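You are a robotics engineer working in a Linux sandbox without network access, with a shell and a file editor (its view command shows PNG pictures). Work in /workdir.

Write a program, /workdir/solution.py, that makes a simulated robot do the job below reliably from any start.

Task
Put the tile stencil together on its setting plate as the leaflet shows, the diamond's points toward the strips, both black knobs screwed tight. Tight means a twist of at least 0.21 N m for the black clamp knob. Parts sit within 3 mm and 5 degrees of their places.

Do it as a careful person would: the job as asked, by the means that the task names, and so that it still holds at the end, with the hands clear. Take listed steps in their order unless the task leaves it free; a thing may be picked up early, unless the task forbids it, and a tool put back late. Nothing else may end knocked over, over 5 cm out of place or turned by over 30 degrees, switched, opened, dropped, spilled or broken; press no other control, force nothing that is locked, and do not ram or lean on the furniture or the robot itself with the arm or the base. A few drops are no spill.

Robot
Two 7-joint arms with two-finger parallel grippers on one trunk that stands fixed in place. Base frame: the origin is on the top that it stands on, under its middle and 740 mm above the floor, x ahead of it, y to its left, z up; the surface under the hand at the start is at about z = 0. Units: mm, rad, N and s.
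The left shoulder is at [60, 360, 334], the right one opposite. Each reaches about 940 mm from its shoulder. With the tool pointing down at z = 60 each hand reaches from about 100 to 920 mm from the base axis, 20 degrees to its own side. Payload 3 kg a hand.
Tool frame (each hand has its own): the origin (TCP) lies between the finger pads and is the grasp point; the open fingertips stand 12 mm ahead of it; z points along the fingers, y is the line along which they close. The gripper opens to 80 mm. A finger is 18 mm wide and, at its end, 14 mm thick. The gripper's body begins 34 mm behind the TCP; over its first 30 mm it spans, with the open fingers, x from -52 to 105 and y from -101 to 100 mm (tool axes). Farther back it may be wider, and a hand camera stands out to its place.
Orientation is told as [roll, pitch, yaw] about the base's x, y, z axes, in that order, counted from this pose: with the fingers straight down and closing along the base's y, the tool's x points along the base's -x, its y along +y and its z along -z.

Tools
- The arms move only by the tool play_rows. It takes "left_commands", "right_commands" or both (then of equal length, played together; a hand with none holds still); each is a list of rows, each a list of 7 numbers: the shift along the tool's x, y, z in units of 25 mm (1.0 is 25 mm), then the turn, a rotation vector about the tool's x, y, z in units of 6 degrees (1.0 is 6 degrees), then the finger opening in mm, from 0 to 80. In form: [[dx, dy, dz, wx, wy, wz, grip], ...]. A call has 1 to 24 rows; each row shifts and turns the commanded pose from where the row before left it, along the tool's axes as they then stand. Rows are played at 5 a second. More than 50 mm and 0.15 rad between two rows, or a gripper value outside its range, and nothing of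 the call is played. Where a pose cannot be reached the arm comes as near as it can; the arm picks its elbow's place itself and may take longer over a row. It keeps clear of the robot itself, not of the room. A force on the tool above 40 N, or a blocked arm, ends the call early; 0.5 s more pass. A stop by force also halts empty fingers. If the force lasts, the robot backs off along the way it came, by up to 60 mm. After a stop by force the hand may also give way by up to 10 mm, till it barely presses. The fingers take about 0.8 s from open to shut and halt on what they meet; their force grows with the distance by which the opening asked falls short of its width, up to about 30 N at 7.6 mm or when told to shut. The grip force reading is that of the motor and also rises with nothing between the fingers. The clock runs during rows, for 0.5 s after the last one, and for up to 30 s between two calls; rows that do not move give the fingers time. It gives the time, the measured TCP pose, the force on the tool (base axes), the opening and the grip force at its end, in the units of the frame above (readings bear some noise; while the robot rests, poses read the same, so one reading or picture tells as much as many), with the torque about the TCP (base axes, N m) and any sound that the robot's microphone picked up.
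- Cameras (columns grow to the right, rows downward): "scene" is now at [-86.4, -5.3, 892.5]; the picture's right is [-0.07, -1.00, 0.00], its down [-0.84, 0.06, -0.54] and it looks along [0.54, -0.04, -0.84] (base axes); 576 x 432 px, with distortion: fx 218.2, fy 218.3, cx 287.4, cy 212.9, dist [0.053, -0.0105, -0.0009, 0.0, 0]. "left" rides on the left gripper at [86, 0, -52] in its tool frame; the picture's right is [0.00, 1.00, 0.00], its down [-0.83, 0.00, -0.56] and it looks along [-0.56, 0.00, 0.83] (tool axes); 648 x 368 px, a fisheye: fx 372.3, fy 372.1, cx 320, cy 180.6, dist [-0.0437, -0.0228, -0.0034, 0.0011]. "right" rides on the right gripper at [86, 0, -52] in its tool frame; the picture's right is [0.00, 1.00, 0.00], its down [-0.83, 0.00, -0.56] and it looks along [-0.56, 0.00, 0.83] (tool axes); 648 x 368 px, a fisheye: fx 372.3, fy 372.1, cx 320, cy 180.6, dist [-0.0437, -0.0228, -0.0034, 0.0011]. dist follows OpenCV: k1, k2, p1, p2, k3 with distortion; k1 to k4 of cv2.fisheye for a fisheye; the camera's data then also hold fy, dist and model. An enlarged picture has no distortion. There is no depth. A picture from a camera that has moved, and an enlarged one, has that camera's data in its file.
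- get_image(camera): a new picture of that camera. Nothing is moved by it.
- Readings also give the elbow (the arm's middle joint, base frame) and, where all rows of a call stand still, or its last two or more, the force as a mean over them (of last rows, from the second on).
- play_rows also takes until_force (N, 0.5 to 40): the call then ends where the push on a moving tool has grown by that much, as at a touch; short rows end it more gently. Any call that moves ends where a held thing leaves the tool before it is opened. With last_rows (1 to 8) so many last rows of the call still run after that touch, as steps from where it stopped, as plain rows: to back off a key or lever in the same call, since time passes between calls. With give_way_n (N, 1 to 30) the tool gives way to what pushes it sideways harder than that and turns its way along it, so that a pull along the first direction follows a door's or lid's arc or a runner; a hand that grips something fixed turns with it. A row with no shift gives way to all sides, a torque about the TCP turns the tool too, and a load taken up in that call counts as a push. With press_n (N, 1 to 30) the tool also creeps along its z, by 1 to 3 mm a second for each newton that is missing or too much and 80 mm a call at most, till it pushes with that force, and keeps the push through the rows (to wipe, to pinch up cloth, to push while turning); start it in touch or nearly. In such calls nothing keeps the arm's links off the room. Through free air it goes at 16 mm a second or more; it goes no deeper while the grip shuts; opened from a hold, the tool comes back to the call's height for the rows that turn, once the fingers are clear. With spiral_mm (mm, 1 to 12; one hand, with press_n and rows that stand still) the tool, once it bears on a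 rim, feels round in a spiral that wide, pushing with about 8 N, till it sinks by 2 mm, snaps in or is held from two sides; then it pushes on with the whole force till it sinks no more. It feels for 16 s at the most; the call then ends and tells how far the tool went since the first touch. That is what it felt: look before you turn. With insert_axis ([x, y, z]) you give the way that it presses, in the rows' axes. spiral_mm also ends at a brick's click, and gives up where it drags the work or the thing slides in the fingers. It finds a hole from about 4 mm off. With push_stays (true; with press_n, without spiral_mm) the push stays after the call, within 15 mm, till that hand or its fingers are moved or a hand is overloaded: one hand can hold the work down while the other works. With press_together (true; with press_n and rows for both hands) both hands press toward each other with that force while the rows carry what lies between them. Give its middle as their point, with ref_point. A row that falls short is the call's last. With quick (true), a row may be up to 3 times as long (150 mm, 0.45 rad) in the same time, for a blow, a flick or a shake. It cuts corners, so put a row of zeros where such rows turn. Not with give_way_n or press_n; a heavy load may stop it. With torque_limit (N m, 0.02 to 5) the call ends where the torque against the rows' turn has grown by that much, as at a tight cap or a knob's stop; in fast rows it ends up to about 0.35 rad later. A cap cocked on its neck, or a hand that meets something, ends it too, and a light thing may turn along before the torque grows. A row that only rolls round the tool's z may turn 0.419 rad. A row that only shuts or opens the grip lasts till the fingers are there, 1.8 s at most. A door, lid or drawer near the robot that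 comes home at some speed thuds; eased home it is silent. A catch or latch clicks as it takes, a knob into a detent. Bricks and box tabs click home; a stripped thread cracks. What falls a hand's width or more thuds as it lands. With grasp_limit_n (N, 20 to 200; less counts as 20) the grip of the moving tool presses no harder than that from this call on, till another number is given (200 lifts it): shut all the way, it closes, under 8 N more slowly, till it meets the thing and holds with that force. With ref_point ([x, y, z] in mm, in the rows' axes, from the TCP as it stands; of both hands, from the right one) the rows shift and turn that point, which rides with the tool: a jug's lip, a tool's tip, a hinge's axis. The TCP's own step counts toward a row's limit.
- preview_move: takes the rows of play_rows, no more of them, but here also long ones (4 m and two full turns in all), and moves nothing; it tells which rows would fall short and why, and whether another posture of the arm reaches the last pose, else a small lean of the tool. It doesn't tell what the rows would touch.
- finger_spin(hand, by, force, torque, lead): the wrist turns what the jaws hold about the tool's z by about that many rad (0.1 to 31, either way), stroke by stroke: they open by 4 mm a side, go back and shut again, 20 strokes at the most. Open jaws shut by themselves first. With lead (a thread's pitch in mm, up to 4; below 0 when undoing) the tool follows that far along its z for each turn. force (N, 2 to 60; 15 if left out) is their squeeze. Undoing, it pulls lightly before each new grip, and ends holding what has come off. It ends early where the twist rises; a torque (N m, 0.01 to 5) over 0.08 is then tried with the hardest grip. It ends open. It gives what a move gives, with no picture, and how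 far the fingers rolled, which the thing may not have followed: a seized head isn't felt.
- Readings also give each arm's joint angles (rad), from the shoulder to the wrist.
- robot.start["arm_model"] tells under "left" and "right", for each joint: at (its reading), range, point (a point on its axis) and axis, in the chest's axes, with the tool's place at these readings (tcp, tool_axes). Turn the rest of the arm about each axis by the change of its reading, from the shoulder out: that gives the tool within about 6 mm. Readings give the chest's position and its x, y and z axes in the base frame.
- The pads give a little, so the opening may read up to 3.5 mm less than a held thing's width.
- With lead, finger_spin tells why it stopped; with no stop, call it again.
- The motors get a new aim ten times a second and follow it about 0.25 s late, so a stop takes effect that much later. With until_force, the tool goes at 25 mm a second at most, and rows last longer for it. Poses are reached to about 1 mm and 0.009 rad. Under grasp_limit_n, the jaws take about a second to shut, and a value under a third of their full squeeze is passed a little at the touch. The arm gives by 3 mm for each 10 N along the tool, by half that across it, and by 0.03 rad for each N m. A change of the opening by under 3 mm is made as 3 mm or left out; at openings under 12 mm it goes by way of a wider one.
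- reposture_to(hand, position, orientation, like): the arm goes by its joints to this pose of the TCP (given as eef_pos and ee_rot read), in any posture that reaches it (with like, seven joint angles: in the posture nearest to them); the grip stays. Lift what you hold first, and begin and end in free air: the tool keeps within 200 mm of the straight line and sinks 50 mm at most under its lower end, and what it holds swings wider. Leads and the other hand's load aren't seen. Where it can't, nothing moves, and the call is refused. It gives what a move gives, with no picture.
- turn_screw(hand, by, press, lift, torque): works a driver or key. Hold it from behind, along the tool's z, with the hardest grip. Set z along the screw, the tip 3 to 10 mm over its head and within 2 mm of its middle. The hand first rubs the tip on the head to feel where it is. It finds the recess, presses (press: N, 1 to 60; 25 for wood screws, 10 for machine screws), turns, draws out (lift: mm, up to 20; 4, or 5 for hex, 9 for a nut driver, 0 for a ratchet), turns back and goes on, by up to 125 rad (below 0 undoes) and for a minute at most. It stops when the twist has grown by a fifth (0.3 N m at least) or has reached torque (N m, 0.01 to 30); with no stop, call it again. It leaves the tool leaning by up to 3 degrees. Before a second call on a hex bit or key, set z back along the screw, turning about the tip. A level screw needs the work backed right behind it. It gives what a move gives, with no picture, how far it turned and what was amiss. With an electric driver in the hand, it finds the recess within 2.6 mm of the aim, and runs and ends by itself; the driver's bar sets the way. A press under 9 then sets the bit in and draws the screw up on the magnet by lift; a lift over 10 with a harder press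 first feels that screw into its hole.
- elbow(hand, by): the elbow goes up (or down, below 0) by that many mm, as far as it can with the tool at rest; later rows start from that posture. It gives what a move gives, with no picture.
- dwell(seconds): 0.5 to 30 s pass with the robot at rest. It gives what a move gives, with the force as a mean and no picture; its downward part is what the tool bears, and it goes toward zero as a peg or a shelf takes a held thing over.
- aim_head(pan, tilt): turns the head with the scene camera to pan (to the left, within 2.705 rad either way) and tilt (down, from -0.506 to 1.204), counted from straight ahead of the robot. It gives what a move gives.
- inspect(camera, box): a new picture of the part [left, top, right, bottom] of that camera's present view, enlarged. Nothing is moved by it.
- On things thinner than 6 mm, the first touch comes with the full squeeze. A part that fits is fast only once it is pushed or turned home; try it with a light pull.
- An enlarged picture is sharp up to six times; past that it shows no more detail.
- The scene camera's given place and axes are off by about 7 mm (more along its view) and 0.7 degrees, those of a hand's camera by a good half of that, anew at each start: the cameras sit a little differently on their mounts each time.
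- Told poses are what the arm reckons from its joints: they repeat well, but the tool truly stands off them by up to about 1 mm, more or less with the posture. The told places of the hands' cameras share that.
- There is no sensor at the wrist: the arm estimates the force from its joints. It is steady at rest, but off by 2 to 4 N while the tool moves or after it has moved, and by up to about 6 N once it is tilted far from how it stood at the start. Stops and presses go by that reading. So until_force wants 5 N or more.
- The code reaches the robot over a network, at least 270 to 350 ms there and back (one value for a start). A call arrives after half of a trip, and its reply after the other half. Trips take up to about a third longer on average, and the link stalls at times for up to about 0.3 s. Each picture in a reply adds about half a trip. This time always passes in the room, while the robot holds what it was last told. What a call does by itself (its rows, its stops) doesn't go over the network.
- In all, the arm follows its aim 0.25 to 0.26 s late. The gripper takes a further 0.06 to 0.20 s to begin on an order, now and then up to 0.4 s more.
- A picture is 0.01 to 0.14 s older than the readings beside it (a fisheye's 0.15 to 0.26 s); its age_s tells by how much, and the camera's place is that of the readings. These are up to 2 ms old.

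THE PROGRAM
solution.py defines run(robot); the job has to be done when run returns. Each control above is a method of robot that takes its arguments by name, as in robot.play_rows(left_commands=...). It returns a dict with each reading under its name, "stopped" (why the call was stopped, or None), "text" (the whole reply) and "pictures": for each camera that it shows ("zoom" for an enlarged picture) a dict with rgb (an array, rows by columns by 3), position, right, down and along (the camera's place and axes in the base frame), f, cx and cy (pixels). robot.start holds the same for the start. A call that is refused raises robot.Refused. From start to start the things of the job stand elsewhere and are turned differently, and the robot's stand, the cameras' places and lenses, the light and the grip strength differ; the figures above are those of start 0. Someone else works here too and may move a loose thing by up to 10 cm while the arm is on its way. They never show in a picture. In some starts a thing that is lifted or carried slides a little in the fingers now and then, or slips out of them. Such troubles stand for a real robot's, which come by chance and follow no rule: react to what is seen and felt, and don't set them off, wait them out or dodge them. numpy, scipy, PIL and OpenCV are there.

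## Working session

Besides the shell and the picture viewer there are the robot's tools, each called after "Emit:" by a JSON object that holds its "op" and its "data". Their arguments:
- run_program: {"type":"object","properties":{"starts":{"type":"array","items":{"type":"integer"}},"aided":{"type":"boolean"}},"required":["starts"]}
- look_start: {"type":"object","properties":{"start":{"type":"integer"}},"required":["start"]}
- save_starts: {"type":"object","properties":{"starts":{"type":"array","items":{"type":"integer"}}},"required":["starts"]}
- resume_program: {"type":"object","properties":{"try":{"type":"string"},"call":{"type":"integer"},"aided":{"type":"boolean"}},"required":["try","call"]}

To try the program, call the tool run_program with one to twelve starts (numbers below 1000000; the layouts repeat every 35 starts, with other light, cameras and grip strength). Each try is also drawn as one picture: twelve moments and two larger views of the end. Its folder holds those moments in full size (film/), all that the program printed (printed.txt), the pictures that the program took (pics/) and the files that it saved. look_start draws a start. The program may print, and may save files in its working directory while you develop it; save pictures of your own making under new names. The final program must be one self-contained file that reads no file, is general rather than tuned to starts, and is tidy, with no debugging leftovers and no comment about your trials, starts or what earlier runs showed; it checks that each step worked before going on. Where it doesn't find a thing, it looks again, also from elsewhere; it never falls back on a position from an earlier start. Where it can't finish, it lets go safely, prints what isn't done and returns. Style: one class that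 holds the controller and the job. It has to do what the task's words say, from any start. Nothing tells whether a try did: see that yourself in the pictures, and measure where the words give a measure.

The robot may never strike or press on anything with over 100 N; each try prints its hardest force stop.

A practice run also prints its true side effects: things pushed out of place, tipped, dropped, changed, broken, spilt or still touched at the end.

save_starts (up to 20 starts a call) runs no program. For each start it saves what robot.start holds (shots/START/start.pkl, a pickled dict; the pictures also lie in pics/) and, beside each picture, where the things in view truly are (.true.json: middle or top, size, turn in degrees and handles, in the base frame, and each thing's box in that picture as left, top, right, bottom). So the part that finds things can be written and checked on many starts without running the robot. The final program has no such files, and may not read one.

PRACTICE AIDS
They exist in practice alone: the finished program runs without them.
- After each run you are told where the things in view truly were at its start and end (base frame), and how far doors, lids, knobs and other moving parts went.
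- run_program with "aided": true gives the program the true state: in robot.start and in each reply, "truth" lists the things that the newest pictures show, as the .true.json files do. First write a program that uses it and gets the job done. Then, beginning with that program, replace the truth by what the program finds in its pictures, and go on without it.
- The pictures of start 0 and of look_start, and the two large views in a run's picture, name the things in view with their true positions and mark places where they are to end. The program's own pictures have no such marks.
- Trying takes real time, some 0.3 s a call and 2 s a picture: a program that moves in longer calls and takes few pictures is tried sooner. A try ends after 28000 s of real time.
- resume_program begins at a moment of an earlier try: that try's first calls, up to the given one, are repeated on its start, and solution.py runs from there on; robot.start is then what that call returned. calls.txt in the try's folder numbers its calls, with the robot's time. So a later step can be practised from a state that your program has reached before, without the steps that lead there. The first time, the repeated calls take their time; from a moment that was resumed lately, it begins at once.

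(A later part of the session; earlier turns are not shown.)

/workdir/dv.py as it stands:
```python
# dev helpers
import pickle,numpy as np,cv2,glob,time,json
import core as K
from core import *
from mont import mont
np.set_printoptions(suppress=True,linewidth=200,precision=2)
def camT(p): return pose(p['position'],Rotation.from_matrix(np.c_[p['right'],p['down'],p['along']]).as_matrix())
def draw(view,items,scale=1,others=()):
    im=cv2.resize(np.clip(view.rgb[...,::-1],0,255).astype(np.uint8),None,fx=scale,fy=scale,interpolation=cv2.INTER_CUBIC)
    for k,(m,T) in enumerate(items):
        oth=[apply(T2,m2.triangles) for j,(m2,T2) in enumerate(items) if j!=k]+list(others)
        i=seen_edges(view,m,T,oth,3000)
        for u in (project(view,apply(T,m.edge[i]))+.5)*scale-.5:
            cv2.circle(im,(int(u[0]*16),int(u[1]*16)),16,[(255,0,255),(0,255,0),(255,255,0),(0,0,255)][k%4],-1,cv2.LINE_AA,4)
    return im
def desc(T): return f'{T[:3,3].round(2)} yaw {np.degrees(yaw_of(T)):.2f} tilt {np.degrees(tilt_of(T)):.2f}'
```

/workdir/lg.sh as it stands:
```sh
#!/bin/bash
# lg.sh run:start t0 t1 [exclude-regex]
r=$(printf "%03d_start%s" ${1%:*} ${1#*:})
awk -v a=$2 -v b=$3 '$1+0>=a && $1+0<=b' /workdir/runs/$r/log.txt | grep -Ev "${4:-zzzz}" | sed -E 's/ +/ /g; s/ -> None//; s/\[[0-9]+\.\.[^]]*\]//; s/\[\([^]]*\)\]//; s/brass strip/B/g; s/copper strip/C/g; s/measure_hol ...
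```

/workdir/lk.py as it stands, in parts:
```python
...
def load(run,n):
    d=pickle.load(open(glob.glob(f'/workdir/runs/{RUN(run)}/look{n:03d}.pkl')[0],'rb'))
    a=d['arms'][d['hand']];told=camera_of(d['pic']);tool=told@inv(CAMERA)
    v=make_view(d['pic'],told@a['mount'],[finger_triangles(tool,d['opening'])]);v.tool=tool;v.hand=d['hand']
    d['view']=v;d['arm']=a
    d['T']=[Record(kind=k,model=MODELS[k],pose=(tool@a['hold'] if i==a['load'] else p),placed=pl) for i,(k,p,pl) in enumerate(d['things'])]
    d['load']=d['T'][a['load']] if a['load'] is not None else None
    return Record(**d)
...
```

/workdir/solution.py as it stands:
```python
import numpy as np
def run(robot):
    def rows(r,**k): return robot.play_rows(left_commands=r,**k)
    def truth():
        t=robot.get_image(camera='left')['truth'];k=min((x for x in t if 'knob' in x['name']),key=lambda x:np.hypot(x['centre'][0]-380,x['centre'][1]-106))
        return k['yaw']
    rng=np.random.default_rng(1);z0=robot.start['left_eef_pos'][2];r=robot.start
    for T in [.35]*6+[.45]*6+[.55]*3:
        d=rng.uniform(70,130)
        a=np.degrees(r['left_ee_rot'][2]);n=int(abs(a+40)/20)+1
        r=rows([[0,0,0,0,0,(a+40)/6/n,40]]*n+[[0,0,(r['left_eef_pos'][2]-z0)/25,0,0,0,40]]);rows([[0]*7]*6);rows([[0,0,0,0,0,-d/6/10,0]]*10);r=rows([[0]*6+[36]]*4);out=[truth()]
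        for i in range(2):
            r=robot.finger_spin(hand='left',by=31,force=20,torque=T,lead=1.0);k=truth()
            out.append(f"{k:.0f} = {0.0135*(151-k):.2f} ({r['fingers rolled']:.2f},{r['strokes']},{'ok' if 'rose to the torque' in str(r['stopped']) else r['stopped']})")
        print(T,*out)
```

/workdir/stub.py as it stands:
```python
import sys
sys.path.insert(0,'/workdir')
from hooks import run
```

```bash
cd /workdir && cp stub.py solution.py; W=190 ./lg.sh 23:76 280 440 'preview|travel' | grep -v "^.*look" | head -60
```

```text
 283.4 # 151 play_rows stopped in row 8 (left hand): the force on the tool changed by as much as was asked; the commanded pose now li | 
 286.1 feel left (384.1,-173.5,32.0 y90.1 t150.0) 6.00 -> 7.34 at(386.5,-172.7,38.9 y90.5 t149.8) F[-1.1, 0.3, 1.1] 
 287.8 set_grip left 15.40 -> 15.40 
 289.6 install B 
 289.6 examine B 
 292.5 locate B(386.1,-118.9,14.1 y-89.6 t0.2) view36
 292.5 sightings B(386.1,-118.9,14.1 y-89.6 t0.2) view36 25 ->  score 0.79 (385.2,-119.1,13.2 y-89.4 t0.1) sh0.98 [1.5s]
 292.5 = locate B(385.5,-119.8,12.2 y-89.4 t0.1) TRUE err 0.9 y90 t0 [1.5s]
 292.5 = examine -> B(385.5,-119.8,12.2 y-89.4 t0.1) [1.6s]
 292.5 approach B(385.5,-119.8,12.2 y-89.4 t0.1) 
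 296.7 = approach -> plan[left B(385.5,-119.8,12.2 y-89.4 t0.1) tool(385.5,-115.8,33.7 y90.6 t179.9) grasp(-4.0,0.0,21.5 y180.0 t180.0)] 
 296.7 take plan[left B(385.5,-119.8,12.2 y-89.4 t0.1) tool(385.5,-115.8,33.7 y90.6 t179.9) grasp(-4.0,0.0,21.5 y180.0 t180.0)]
 300.4 feel left (385.5,-115.8,33.7 y90.6 t179.9) -> 0.50 at(385.5,-115.8,33.7 y90.6 t179.9) F[0.0, -0.8, 0.7] 
 302.0 set_grip left 0.00 -> 2.40 
 302.0 gauge_strip left hold(-3.6,-0.1,21.6 y179.9 t179.7) n1 met 0.61 col 0.99 sh 0.60 
 305.0 mh view38 hold(-3.4,0.6,21.6 y179.9 t179.8) world(385.5,-119.5,61.5 y-89.2 t0.3) n1 met 0.40 col 0.87 sh 0.60 
 305.0 insert left 
 308.8 line_up left (0.0,-24.0,0.0 y180.0 t0.0)
 308.8 mh view39 hold(-3.6,0.4,21.6 y-179.8 t179.2) world(379.3,158.8,61.1 y-97.7 t0.5) n1 met 0.53 col 0.78 sh 0.60 
 308.8 mb view39 -> True frame(354.8,162.0,18.7 y82.5 t0.1) n1 met 0.73 col 0.88 sh 0.65 
 311.3 mh view40 hold(-3.2,0.4,21.6 y-179.9 t179.7) world(378.5,159.2,43.5 y-97.5 t0.6) n1 met 0.40 col 0.71 sh 0.60 
 311.3 mb view40 -> True frame(355.0,162.1,18.8 y82.5 t0.1) n1 met 0.74 col 0.90 sh 0.61 
 313.7 mh view41 hold(-3.8,0.4,21.6 y-179.9 t179.7) world(377.9,158.8,43.4 y-97.5 t0.1) n1 met 0.41 col 0.70 sh 0.61 
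 313.7 mb view41 -> True frame(354.7,162.1,18.8 y82.6 t0.1) n1 met 0.73 col 0.89 sh 0.61 
 316.2 mh view42 hold(-3.4,0.4,21.6 y-180.0 t179.7) world(379.2,159.2,43.2 y-97.4 t0.1) n1 met 0.42 col 0.69 sh 0.60 
 316.2 mb view42 -> True frame(355.0,161.9,18.7 y82.5 t0.1) n1 met 0.74 col 0.90 sh 0.62 
 316.2 = line_up -> True 
 316.2 # 174 play_rows stopped in row 7 (left hand): the force on the tool changed by as much as was asked; the commanded pose now li | 
 318.9 feel left (378.8,162.3,40.3 y82.5 t179.7) -> 9.20 at(380.2,162.6,49.4 y82.6 t179.6) F[0.0, 0.9, -1.6] 
 323.0 line_up left (0.0,-24.0,0.0 y180.0 t0.0)
 323.0 mh view43 hold(-3.6,0.1,21.6 y-179.9 t178.6) world(376.6,158.2,60.3 y-97.6 t1.5) n1 met 0.63 col 0.78 sh 0.58 
 323.0 mb view43 -> True frame(354.9,162.0,18.8 y82.6 t0.1) n1 met 0.73 col 0.91 sh 0.68 
 325.4 mh view44 hold(-3.8,0.1,21.6 y-179.9 t178.8) world(379.0,158.7,43.5 y-97.5 t0.1) n1 met 0.47 col 0.75 sh 0.60 
 325.4 mb view44 -> True frame(355.2,162.1,18.8 y82.6 t0.1) n1 met 0.74 col 0.89 sh 0.62 
 325.4 = line_up -> True 
 325.4 # 181 play_rows stopped in row 7 (left hand): the force on the tool changed by as much as was asked; the commanded pose now li | 
 328.2 feel left (378.9,163.0,40.4 y82.7 t178.8) -> 9.03 at(380.0,163.5,49.3 y82.6 t178.8) F[0.1, 0.1, 0.2] 
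 328.2 # 182 play_rows stopped in row 5 (left hand): it sank and bears again, or is held from two sides; the commanded pose is now th | 
 334.4 feel_round left (378.9,163.0,40.4 y82.7 t178.8) -> 8.04 
 338.6 line_up left (0.0,-24.0,0.0 y180.0 t0.0)
 338.6 mh view45 hold(-3.7,-0.0,21.6 y-179.9 t178.5) world(378.0,158.3,60.3 y-97.5 t0.3) n1 met 0.62 col 0.80 sh 0.58 
 338.6 mb view45 -> True frame(354.8,161.8,18.9 y82.7 t0.1) n1 met 0.74 col 0.88 sh 0.65 
 341.0 mh view46 hold(-3.6,0.1,21.6 y-180.0 t178.7) world(378.7,158.7,43.5 y-96.9 t0.2) n1 met 0.49 col 0.76 sh 0.60 
 341.0 mb view46 -> True frame(354.9,161.7,18.7 y82.7 t0.1) n1 met 0.74 col 0.92 sh 0.61 
 343.4 mh view47 hold(-3.4,0.1,21.6 y-179.9 t178.7) world(378.8,159.1,43.3 y-97.4 t0.3) n1 met 0.49 col 0.78 sh 0.60 
 343.4 mb view47 -> True frame(355.1,162.0,18.7 y82.7 t0.1) n1 met 0.74 col 0.90 sh 0.61 
 343.4 = line_up -> True 
 343.4 # 191 play_rows stopped in row 7 (left hand): the force on the tool changed by as much as was asked; the commanded pose now li | 
 346.2 feel left (378.8,162.5,40.3 y82.8 t178.7) -> 8.12 at(379.7,162.9,48.4 y82.6 t178.6) F[0.0, -0.1, -0.3] 
 346.2 # 192 play_rows stopped in row 5 (left hand): it sank and bears again, or is held from two sides; the commanded pose is now th | 
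 351.5 feel_round left (378.8,162.5,40.3 y82.8 t178.7) -> 7.76 
 355.7 line_up left (0.0,-24.0,0.0 y180.0 t0.0)
 355.7 mh view48 hold(-3.3,0.0,21.6 y-180.0 t178.5) world(377.6,158.7,60.5 y-97.2 t0.2) n1 met 0.63 col 0.77 sh 0.60 
 355.7 mb view48 -> True frame(354.9,163.5,19.0 y82.6 t0.1) n1 met 0.76 col 0.90 sh 0.65 
 358.1 mh view49 hold(-3.3,0.0,21.6 y180.0 t178.8) world(378.0,159.8,43.2 y-97.4 t0.4) n1 met 0.49 col 0.73 sh 0.60 
 358.1 mb view49 -> True frame(354.8,163.5,18.8 y82.6 t0.1) n1 met 0.73 col 0.92 sh 0.60 
 360.5 mh view50 hold(-3.7,0.1,21.6 y179.9 t178.9) world(378.6,159.9,42.8 y-97.3 t0.2) n1 met 0.48 col 0.72 sh 0.60 
 360.5 mb view50 -> True frame(354.9,163.3,18.8 y82.6 t0.1) n1 met 0.74 col 0.89 sh 0.61 
 360.5 = line_up -> True 
 360.5 # 201 play_rows stopped in row 7 (left hand): the force on the tool changed by as much as was asked; the commanded pose now li | 
```

```bash
cd /workdir && for r in "672 700" "918 965" "1178 1200"; do W=190 ./lg.sh 23:77 $r 'preview|travel|set_grip|examine|install [a-z]* *$|sightings' ; echo; done | head -70;  W=190 ./lg.sh 23:74 520 545 'preview|travel|set_grip|examine|install [a-z]* *$|sightings'
```

```text
 673.0 feel left (331.1,60.5,78.9 y-169.4 t179.6) -> 1.03 at(331.1,60.5,78.9 y-169.4 t179.6) F[2.9, -0.3, 1.0] 
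 673.0 = insert -> True [3.1s]
 676.5 confirm handle(331.0,60.6,40.6 y-79.4 t0.1)  left (331.1,60.5,78.9 y-169.4 t179.6)
 678.3 look left -> view86 call 388 q[ 0.27 -0.1 0.59 2.72 0.09 0.51 0.97] F[1.4, -0.2, 0.5] 
 678.3 mb view86 -> True frame(331.1,60.4,18.7 y100.6 t0.0) n1 met 0.63 col 0.73 sh 0.44 
 678.3 measure_in_seat handle(331.0,60.6,40.6 y-79.4 t0.1)  view86 -> there False h-0.5 tw0.0 scores 0.57 0.23 0.23 0.23 0.24 0.23 0.21 0.07 0.06 0.08 0.06 0.06 sh0.89 
 678.3 = confirm -> False 
 678.3 install RAISED RuntimeError('the handle did not go home')
 678.3 install handle 
 681.2 look left -> view87 call 391 q[ 0.27 -0.1 0.59 2.71 0.11 0.51 0.95] F[0.0, 0.2, 1.0] 
 681.2 locate handle(331.0,60.6,40.6 y-79.4 t0.1) view87
 686.5 look left -> view88 call 394 q[ 0.46 -0.29 0.33 2.77 0.15 0.65 -0.98] F[1.4, -2.4, 0.3] 
 686.5 measure_twice score 0.43 (331.5,60.9,39.9 y-79.3 t0.3)
 686.5 = locate handle(331.5,60.9,39.9 y-79.3 t0.3) TRUE err 1.6 y-79 t0 [5.1s]
 686.5 confirm handle(331.5,60.9,39.9 y-79.3 t0.3) 
 694.9 look left -> view89 call 397 q[ 0.39 -0.35 0.49 2.81 0.26 0.67 -0.19] F[-0.8, 0.3, 1.5] 
 694.9 mb view89 -> True frame(331.3,60.8,18.8 y100.6 t0.0) n1 met 0.61 col 0.70 sh 0.56 
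 694.9 measure_in_seat handle(331.5,60.9,39.9 y-79.3 t0.3)  view89 -> there True h-0.7 tw0.0 scores 0.54 0.41 0.41 0.40 0.41 0.41 0.41 0.36 0.31 0.29 0.12 0.22 sh0.81 
 694.9 = confirm -> True 
 694.9 install knob 

 924.5 look left -> view95 call 430 q[ 0.05 -0.32 0.76 2.92 0.47 0.5 0.29] F[0.4, -0.8, 2.4] 
 924.5 mb view95 -> True frame(330.9,61.2,18.7 y101.0 t0.2) n1 met 0.62 col 0.79 sh 0.43 
 924.5 measure_in_seat knob(315.1,147.1,44.7 y-109.3 t0.2)  view95 -> there False h-0.0 tw0.0 scores 0.61 0.30 0.30 0.30 0.08 0.07 sh0.73 
 924.5 = confirm -> False 
 924.5 install RAISED RuntimeError('the knob did not go home')
 924.5 install knob 
 947.9 look right -> view96 call 439 q[ 0.7 0.37 0.41 2.15 -0.23 0.66 -1.01] F[1.3, -1.8, 2.1] 
 947.9 locate knob(315.1,147.1,44.7 y-109.3 t0.2) view96
 954.0 look right -> view97 call 442 q[ 0.99 0.3 0.13 2.19 -0.07 0.65 0.87] F[1.1, -1.3, 2.5] 
 954.0 measure_twice score 0.55 (314.4,147.2,43.9 y92.8 t0.5)
 954.0 = locate knob(314.4,147.2,43.9 y50.3 t0.5) TRUE err 1.1 y3 t0 [3.4s]
 954.0 confirm knob(314.4,147.2,43.9 y50.3 t0.5) 
 960.1 look right -> view98 call 445 q[ 0.89 0.3 0.21 2.21 -0.1 0.64 0.07] F[-0.5, -2.5, 1.6] 
 960.1 mb view98 -> True frame(330.6,60.2,18.5 y100.8 t0.1) n1 met 0.57 col 0.64 sh 0.37 
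 960.1 measure_in_seat knob(314.4,147.2,43.9 y50.3 t0.5)  view98 -> there True h0.1 tw0.0 scores 0.45 0.76 0.66 0.75 0.17 0.17 sh0.73 
 960.1 = confirm -> True 
 960.1 install knob 

1182.2 look left -> view103 call 481 q[ 0.4 0.15 0.52 2.46 -0.16 0.55 0.97] F[0.6, -0.1, 1.7] 
1182.2 mb view103 -> True frame(329.6,61.2,18.9 y100.7 t0.1) n1 met 0.63 col 0.79 sh 0.36 
1182.2 measure_in_seat knob(347.4,-25.2,44.7 y55.9 t0.1)  view103 -> there False h0.1 tw0.0 scores 0.62 0.33 0.33 0.33 0.09 0.09 sh0.72 
1182.2 = confirm -> False 
1182.2 install RAISED RuntimeError('the knob did not go home')
1182.2 install knob 
1185.1 look left -> view104 call 484 q[ 0.4 0.16 0.52 2.47 -0.15 0.53 0.97] F[2.3, 0.1, 3.1] 
1185.1 locate knob(347.4,-25.2,44.7 y55.9 t0.1) view104
1191.7 look left -> view105 call 487 q[ 0.2 0.12 0.7 2.5 -0.14 0.56 -0.72] F[1.8, -0.1, 1.1] 
1191.7 measure_twice score 0.60 (346.6,-25.4,44.3 y102.6 t0.6)
1191.7 = locate knob(346.6,-25.4,44.3 y-47.1 t0.6) TRUE err 1.0 y71 t0 [5.3s]
1191.7 confirm knob(346.6,-25.4,44.3 y-47.1 t0.6) 
1198.8 look left -> view106 call 490 q[ 0.29 0.1 0.63 2.51 -0.12 0.55 0.09] F[2.2, 2.4, 1.7] 
1198.8 mb view106 -> True frame(330.1,61.3,18.9 y100.7 t0.0) n1 met 0.59 col 0.62 sh 0.33 
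1198.8 measure_in_seat knob(346.6,-25.4,44.3 y-47.1 t0.6)  view106 -> there True h0.0 tw0.0 scores 0.46 0.76 0.76 0.76 0.17 0.16 sh0.72 
1198.8 = confirm -> True 

 522.1 confirm ring(402.5,102.8,33.3 y70.2 t0.3)  left (407.1,101.3,57.5 y165.5 t144.4)
 524.4 look left -> view70 call 305 q[0.54 0.44 0.01 2.02 0.16 1.29 0.2 ] F[1.0, -2.1, -0.5] 
 524.4 mb view70 -> True frame(354.3,151.1,18.9 y90.0 t0.3) n1 met 0.62 col 0.65 sh 0.45 
 524.4 measure_in_seat ring(402.5,102.8,33.3 y70.2 t0.3)  view70 -> there False h-1.4 tw0.0 scores 0.51 0.33 0.34 0.33 0.32 0.21 sh0.99 
 524.4 = confirm -> False 
 524.4 install RAISED RuntimeError('the ring did not go home')
 524.4 install ring 
 529.4 look left -> view71 call 308 q[ 0.66 0.04 -0.01 2.63 -0.01 0.47 0.58] F[1.9, -2.4, 0.3] 
 529.4 locate ring(402.5,102.8,33.3 y70.2 t0.3) view71
 534.1 look left -> view72 call 311 q[ 0.58 0.03 0.04 2.68 -0. 0.43 -0.82] F[2.1, -2.3, -0.8] 
 534.1 measure_twice score 0.76 (401.7,103.0,17.9 y90.8 t0.4)
 534.1 = locate ring(401.7,103.0,17.9 y130.2 t0.4) TRUE err 0.7 y177 t0 [3.6s]
 534.1 confirm ring(401.7,103.0,17.9 y130.2 t0.4) 
 540.9 look left -> view73 call 314 q[ 0.6 0.01 0.04 2.69 -0.01 0.43 0.01] F[1.8, -2.1, 1.5] 
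 540.9 mb view73 -> True frame(353.4,151.1,18.6 y90.2 t0.3) n1 met 0.65 col 0.90 sh 0.41 
 540.9 measure_in_seat ring(401.7,103.0,17.9 y130.2 t0.4)  view73 -> there True h-0.8 tw0.0 scores 0.65 0.77 0.77 0.78 0.30 0.20 sh0.78 
 540.9 = confirm -> True 
 540.9 install diamond 
```

```bash
cd /workdir && python3 lk.py 23:76 a 2 1.0 42 42o 37 37o; python3 lk.py 23:77 b 2 1.0 86 86o 95 103; W=190 ./lg.sh 23:76 361 450 'preview|travel|look|mb view|sightings' | head -30; python3 - <<'E'
import pickle
for n in (37,38,39,42,44,47):
    d=pickle.load(open(f'runs/023_start76/look{n:03d}.pkl','rb'))
    print(n,d['call'],[(x['name'][:7],x['centre'],x['yaw'],x['tilt']) for x in d['truth'] if 'brass strip' in x['name'] or 'frame' in x['name']], d['arms']['left']['mount'][:3,3])
E
```

```text
 363.3 feel left (378.7,164.0,40.4 y82.5 t178.9) -> 7.64 at(379.8,165.0,47.9 y82.6 t178.9) F[0.4, 0.3, 0.3] 
 363.3 # 202 play_rows stopped in row 5 (left hand): it sank and bears again, or is held from two sides; the commanded pose is now th | 
 369.3 feel_round left (378.7,164.0,40.4 y82.5 t178.9) -> 7.29 
 371.1 insert RAISED RuntimeError('the B would not go in')
 371.1 install RAISED RuntimeError('the B would not go in')
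 373.0 put_down left
 376.6 # 207 play_rows stopped in row 6 (left hand): the force on the tool changed by as much as was asked; the commanded pose now li | 
 378.7 feel left (384.0,-146.0,28.7 y90.1 t179.9) 6.00 -> 14.16 at(384.4,-146.4,42.8 y90.0 t179.9) F[-0.4, -0.1, 1.2] 
 380.3 set_grip left 15.20 -> 15.10 
 383.6 set_grip left 15.10 -> 15.10 
 385.6 install B 
 385.6 examine B 
 387.9 locate B(384.5,-150.1,21.2 y-89.9 t0.0) view51
 387.9 = locate B(383.7,-150.7,12.1 y-90.0 t0.1) TRUE err 0.8 y90 t0 [1.4s]
 387.9 = examine -> B(383.7,-150.7,12.1 y-90.0 t0.1) [1.5s]
 387.9 approach B(383.7,-150.7,12.1 y-90.0 t0.1) 
 392.4 = approach -> plan[left B(383.7,-150.7,12.1 y-90.0 t0.1) tool(383.7,-146.7,33.6 y90.0 t179.9) grasp(-4.0,0.0,21.5 y180.0 t180.0)] 
 392.4 take plan[left B(383.7,-150.7,12.1 y-90.0 t0.1) tool(383.7,-146.7,33.6 y90.0 t179.9) grasp(-4.0,0.0,21.5 y180.0 t180.0)]
 396.1 feel left (383.7,-146.7,33.6 y90.0 t179.9) -> 0.93 at(383.7,-146.7,33.6 y90.0 t179.9) F[0.3, 0.0, 1.5] 
 397.8 set_grip left 0.00 -> 2.40 
 397.8 gauge_strip left hold(-3.4,0.1,22.0 y180.0 t179.6) n1 met 0.64 col 0.99 sh 0.60 
 400.7 mh view53 hold(-3.4,0.1,21.9 y180.0 t179.8) world(382.9,-150.4,61.5 y-89.8 t0.5) n1 met 0.61 col 0.97 sh 0.60 
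 400.7 insert left 
 404.7 line_up left (0.0,-24.0,0.0 y180.0 t0.0)
 404.7 mh view54 hold(-3.3,0.0,22.0 y180.0 t179.8) world(379.5,160.6,60.3 y-97.7 t0.2) n1 met 0.67 col 0.73 sh 0.60 
 404.7 mb view54 -> True frame(355.8,162.9,18.8 y82.7 t0.1) n1 met 0.75 col 0.87 sh 0.64 
 407.2 mh view55 hold(-3.3,0.0,21.9 y180.0 t179.8) world(380.3,159.6,43.2 y-97.2 t0.2) n1 met 0.63 col 0.74 sh 0.60 
 407.2 mb view55 -> True frame(356.1,163.0,18.7 y82.7 t0.1) n1 met 0.74 col 0.91 sh 0.60 
 409.6 mh view56 hold(-3.3,0.0,21.9 y180.0 t179.9) world(379.9,159.6,43.1 y-97.1 t0.2) n1 met 0.61 col 0.74 sh 0.60 
 409.6 mb view56 -> True frame(356.0,163.0,18.6 y82.7 t0.1) n1 met 0.73 col 0.91 sh 0.61 
37 162 [('stencil', [356.0, 162.0, 37.0], -98.0, 0), ('brass s', [385.0, -119.0, 23.0], 91.0, 1), ('brass s', [332.0, 165.0, 29.0], -98.0, 0)] [ 4.113206    2.78376081 -5.7175572 ]
38 164 [('stencil', [356.0, 162.0, 37.0], -98.0, 0), ('brass s', [386.0, -119.0, 63.0], 91.0, 1), ('brass s', [332.0, 165.0, 29.0], -98.0, 0)] [ 4.113206    2.78376081 -5.7175572 ]
39 167 [('stencil', [356.0, 162.0, 37.0], -98.0, 0), ('brass s', [380.0, 159.0, 63.0], 83.0, 1), ('brass s', [332.0, 165.0, 29.0], -98.0, 0)] [ 4.113206    2.78376081 -5.7175572 ]
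42 173 [('stencil', [356.0, 162.0, 37.0], -98.0, 0), ('brass s', [380.0, 160.0, 45.0], 83.0, 1), ('brass s', [332.0, 165.0, 29.0], -98.0, 0)] [ 4.113206    2.78376081 -5.7175572 ]
44 180 [('stencil', [356.0, 163.0, 37.0], -97.0, 0), ('brass s', [379.0, 160.0, 45.0], 83.0, 1), ('brass s', [332.0, 165.0, 29.0], -98.0, 0)] [ 4.113206    2.78376081 -5.7175572 ]
47 190 [('stencil', [356.0, 162.0, 37.0], -97.0, 0), ('brass s', [379.0, 160.0, 46.0], 83.0, 1), ('brass s', [332.0, 166.0, 29.0], -97.0, 0)] [ 4.113206    2.78376081 -5.7175572 ]
```

View /workdir/v/a.png

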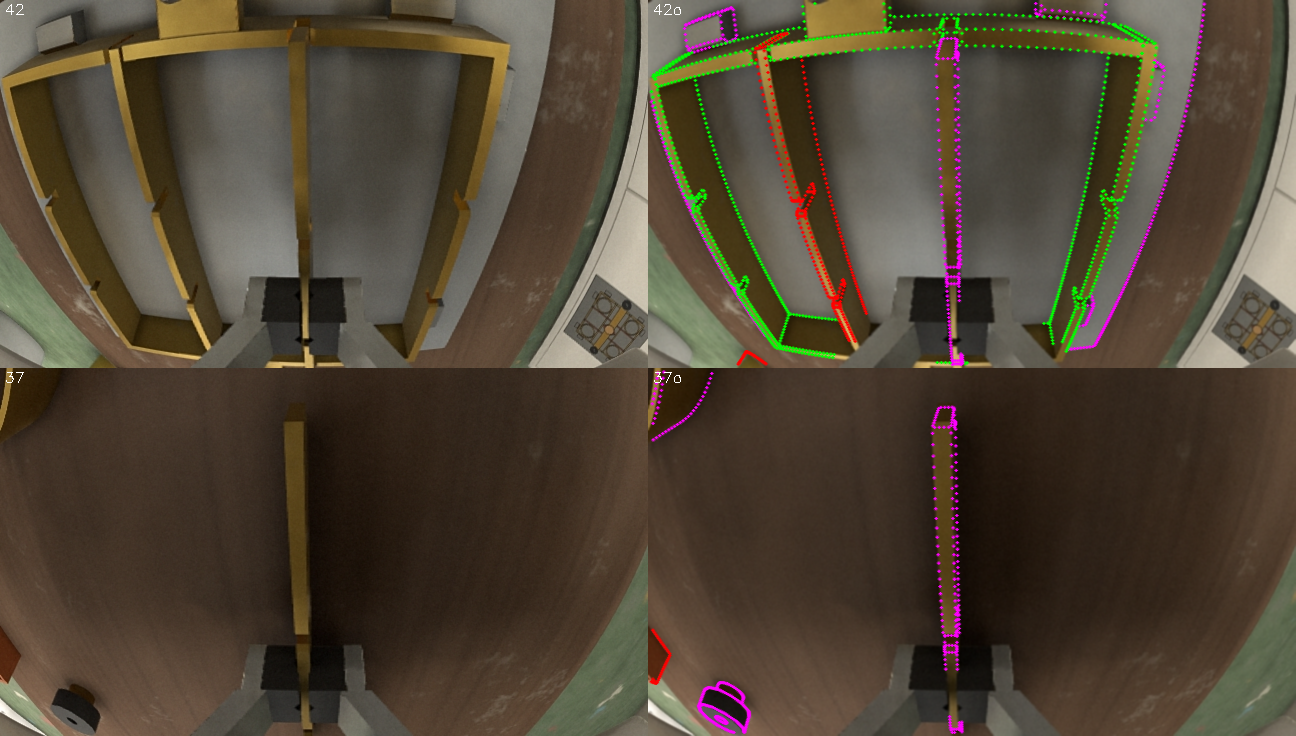

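View /workdir/v/b.png

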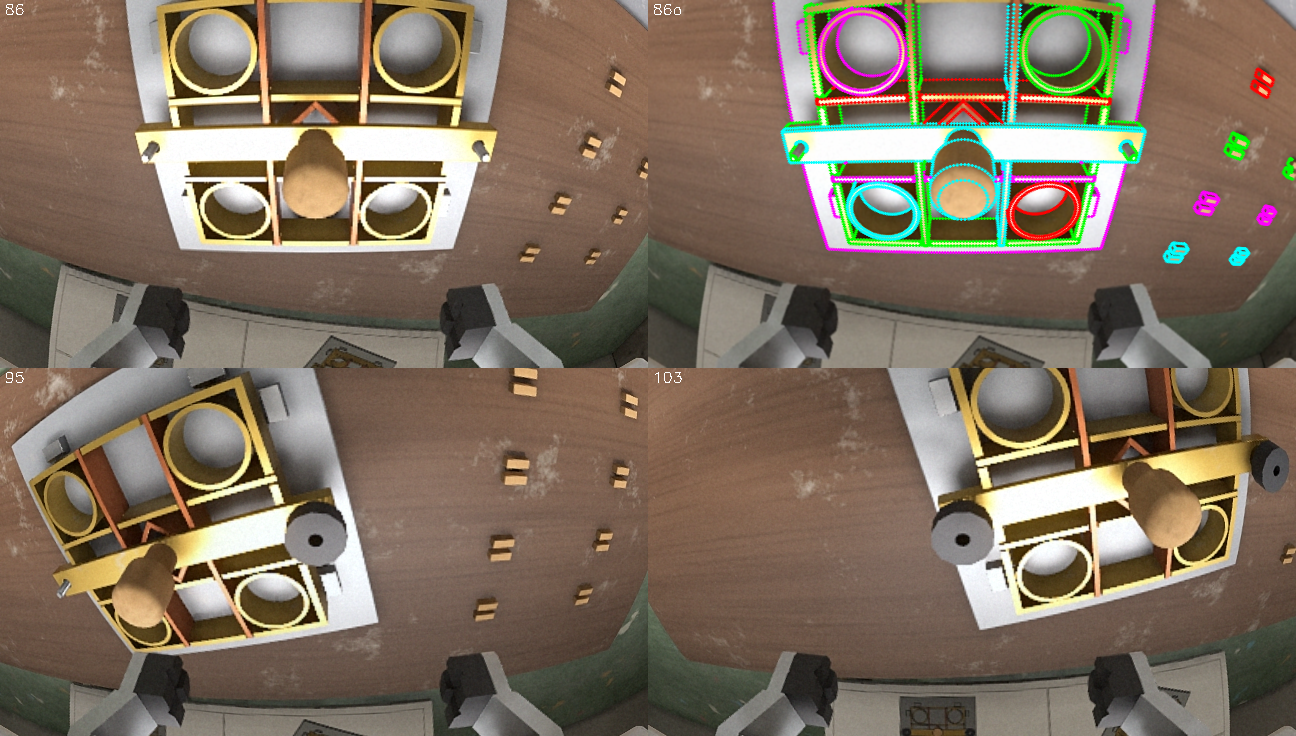

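```bash
cd /workdir && cat > solution.py <<'E'
import numpy as np,cv2
def run(robot):
    print(robot.start['left_eef_pos'],robot.start['left_ee_rot'],robot.start['left_ft_force'],robot.start['left_joint angles'])
    r=robot.get_image(camera='left');a=r['pictures']['left']['rgb']
    print([(x['name'],x['centre'],x['yaw'],x['tilt']) for x in r['truth'] if 'brass strip' in x['name'] or 'frame' in x['name']])
    z=robot.inspect(camera='left',box=[240,0,380,90])['pictures']['zoom']['rgb'];z2=robot.inspect(camera='left',box=[240,278,380,368])['pictures']['zoom']['rgb']
    s=robot.inspect(camera='scene',box=[190,130,310,220])['pictures']['zoom']['rgb']
    f=lambda i:cv2.resize(i,(648,368))
    cv2.imwrite('/workdir/v/a.png',np.vstack([np.hstack([a,f(z)]),np.hstack([f(s),f(z2)])])[...,::-1])
    for F in (12,16,20,25):
        r=robot.play_rows(left_commands=[[0]*7]*8,press_n=F);print(F,r['left_eef_pos'],r['left_ft_force'],r['stopped'])
    r=robot.get_image(camera='left')
    print([(x['name'],x['centre'],x['yaw'],x['tilt']) for x in r['truth'] if 'brass strip' in x['name'] or 'frame' in x['name']])
E
```

```text
(no output)
```

Emit:
{"op": "resume_program", "data": {"try": "023_start76", "call": 182, "aided": true}}

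```text
start 76: the program ran to its end; ended at 347 s after 9 calls; force stops 0; side effects: sn low is still touched; picture: runs/029_start76/film.png
truly, at the start (base frame, mm): setting plate middle [355.0, 162.0, 19.0], turned 83.0 degrees; stencil frame middle [412.0, -172.0, 31.0], turned 177.0 degrees; brass strip middle [248.0, 415.0, 23.0], turned -90.0 degrees; copper strip middle [303.0, 415.0, 23.0], turned -90.0 degrees; brass strip middle [413.0, 415.0, 23.0], turned -90.0 degrees; copper strip middle [358.0, 415.0, 23.0], turned -90.0 degrees; brass ring middle [303.0, -20.0, 23.0], turned -90.0 degrees; brass ring middle [178.0, -7.0, 19.0], turned 90.0 degrees; brass ring middle [145.0, -105.0, 11.0], turned -84.0 degrees; brass ring middle [236.0, -75.0, 23.0], turned 23.0 degrees; copper diamond middle [211.0, -143.0, 23.0], turned -81.0 degrees; stencil handle middle [545.0, 427.0, 34.0], turned -177.0 degrees; black clamp knob middle [132.0, -168.0, 10.0], turned 117.0 degrees; black clamp knob middle [266.0, -177.0, 22.0], turned 119.0 degrees; stencil leaflet middle [638.0, 150.0, 133.0], turned -88.0 degrees; stencil ware board middle [353.0, 150.0, 10.0], turned -90.0 degrees
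truly, at the end (base frame, mm): setting plate middle [356.0, 163.0, 19.0], turned 83.0 degrees; stencil frame middle [356.0, 162.0, 37.0], turned -97.0 degrees; brass strip middle [380.0, 159.0, 29.0], turned 83.0 degrees; copper strip middle [303.0, 415.0, 23.0], turned -90.0 degrees; brass strip middle [332.0, 166.0, 29.0], turned -97.0 degrees; copper strip middle [358.0, 415.0, 23.0], turned -90.0 degrees; brass ring middle [303.0, -20.0, 23.0], turned -90.0 degrees; brass ring middle [177.0, -7.0, 19.0], turned 90.0 degrees; brass ring middle [145.0, -105.0, 11.0], turned -84.0 degrees; brass ring middle [236.0, -75.0, 23.0], turned 23.0 degrees; copper diamond middle [211.0, -143.0, 23.0], turned -81.0 degrees; stencil handle middle [546.0, 427.0, 34.0], turned -177.0 degrees; black clamp knob middle [132.0, -168.0, 10.0], turned 117.0 degrees; black clamp knob middle [266.0, -177.0, 22.0], turned 119.0 degrees; stencil ware board middle [353.0, 150.0, 10.0], turned -90.0 degrees; stencil leaflet middle [638.0, 150.0, 133.0], turned -88.0 degrees
[379.4, 162.7, 48.3] [0.019, 0.003, -1.693] [-1.0, 0.9, -0.1] [0.262, 0.237, 0.197, 2.765, -0.419, 0.14, -0.822]
[('stencil frame', [356.0, 162.0, 37.0], -97.0, 0), ('brass strip', [379.0, 159.0, 29.0], 83.0, 0), ('brass strip', [332.0, 166.0, 29.0], -97.0, 0)]
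12 [379.7, 162.7, 48.3] [-3.1, 2.3, 9.6] None
16 [380.1, 162.5, 48.3] [-4.2, 3.2, 15.7] None
20 [380.4, 162.3, 48.2] [-4.7, 3.4, 18.6] None
25 [380.5, 162.3, 46.7] [-6.0, 1.2, 23.9] None
[('stencil frame', [356.0, 162.0, 37.0], -97.0, 0), ('brass strip', [380.0, 159.0, 29.0], 83.0, 1), ('brass strip', [332.0, 166.0, 29.0], -97.0, 0)]
```

View /workdir/v/a.png

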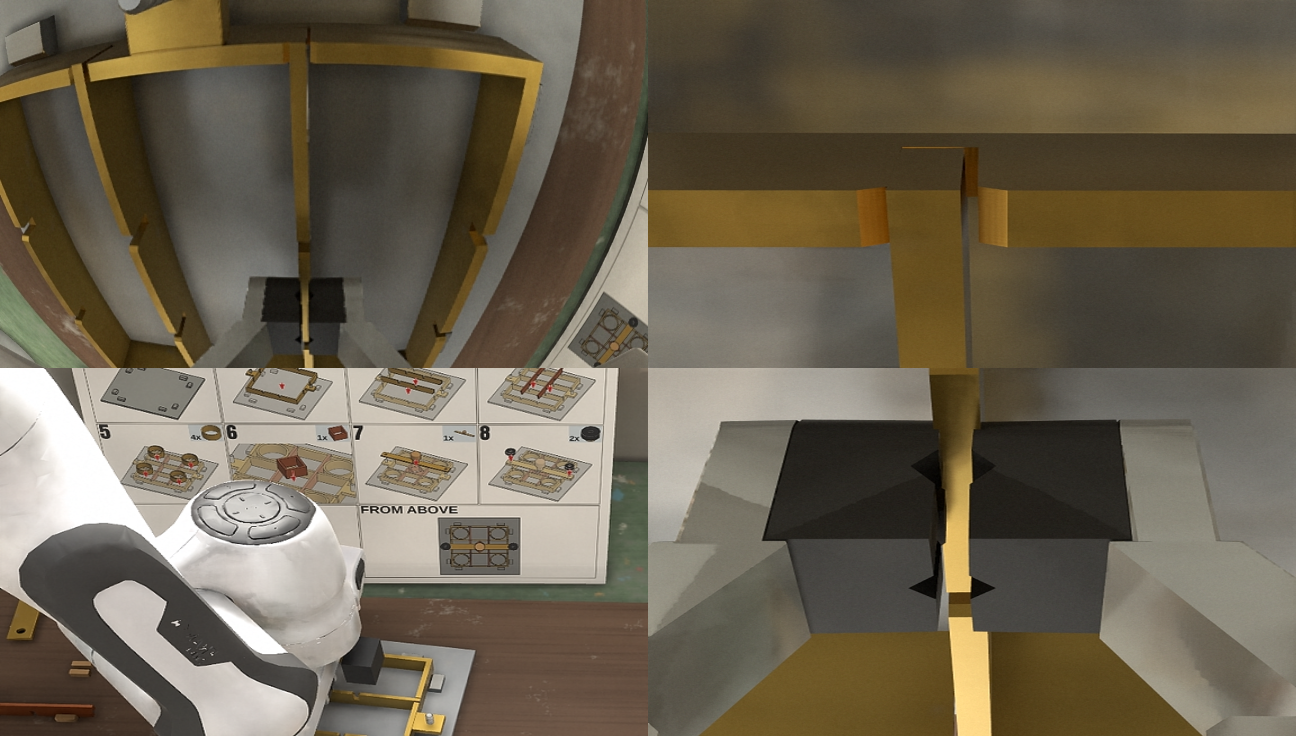

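```bash
cd /workdir; ls; wc -l src/*.py; cat prov.json; cat stub.py
```

```text
__pycache__
a.txt
b.txt
build.sh
cal.py
cal2.py
core.py
dv.py
e1.py
ed.py
ev.sh
hooks.py
lg.sh
lib0.py
lk.py
meas.py
meas2.py
meas3.py
mont.py
old
pics
probe1.py
prof.py
prov.json
provoke.py
runs
shots
solution.py
src
start0
stub.py
t1.py
t10.py
t11.py
t12.py
t13.py
t14.py
t15.py
t16.py
t17.py
t18.py
t19.py
t2.py
t20.py
t21.py
t22.py
t23.py
t3.py
t4.py
t5.py
t6.py
t7.py
t8.py
t9.py
tab.py
th.py
tp.py
v
  178 src/10_geom.py
   74 src/20_models.py
  148 src/30_vision.py
  192 src/40_find.py
  251 src/50_hand.py
  411 src/60_ctrl.py
  146 src/70_plan.py
  423 src/80_job.py
 1823 total
{"gauge":true,"plate":["frame"]}
import sys
sys.path.insert(0,'/workdir')
from hooks import run
```

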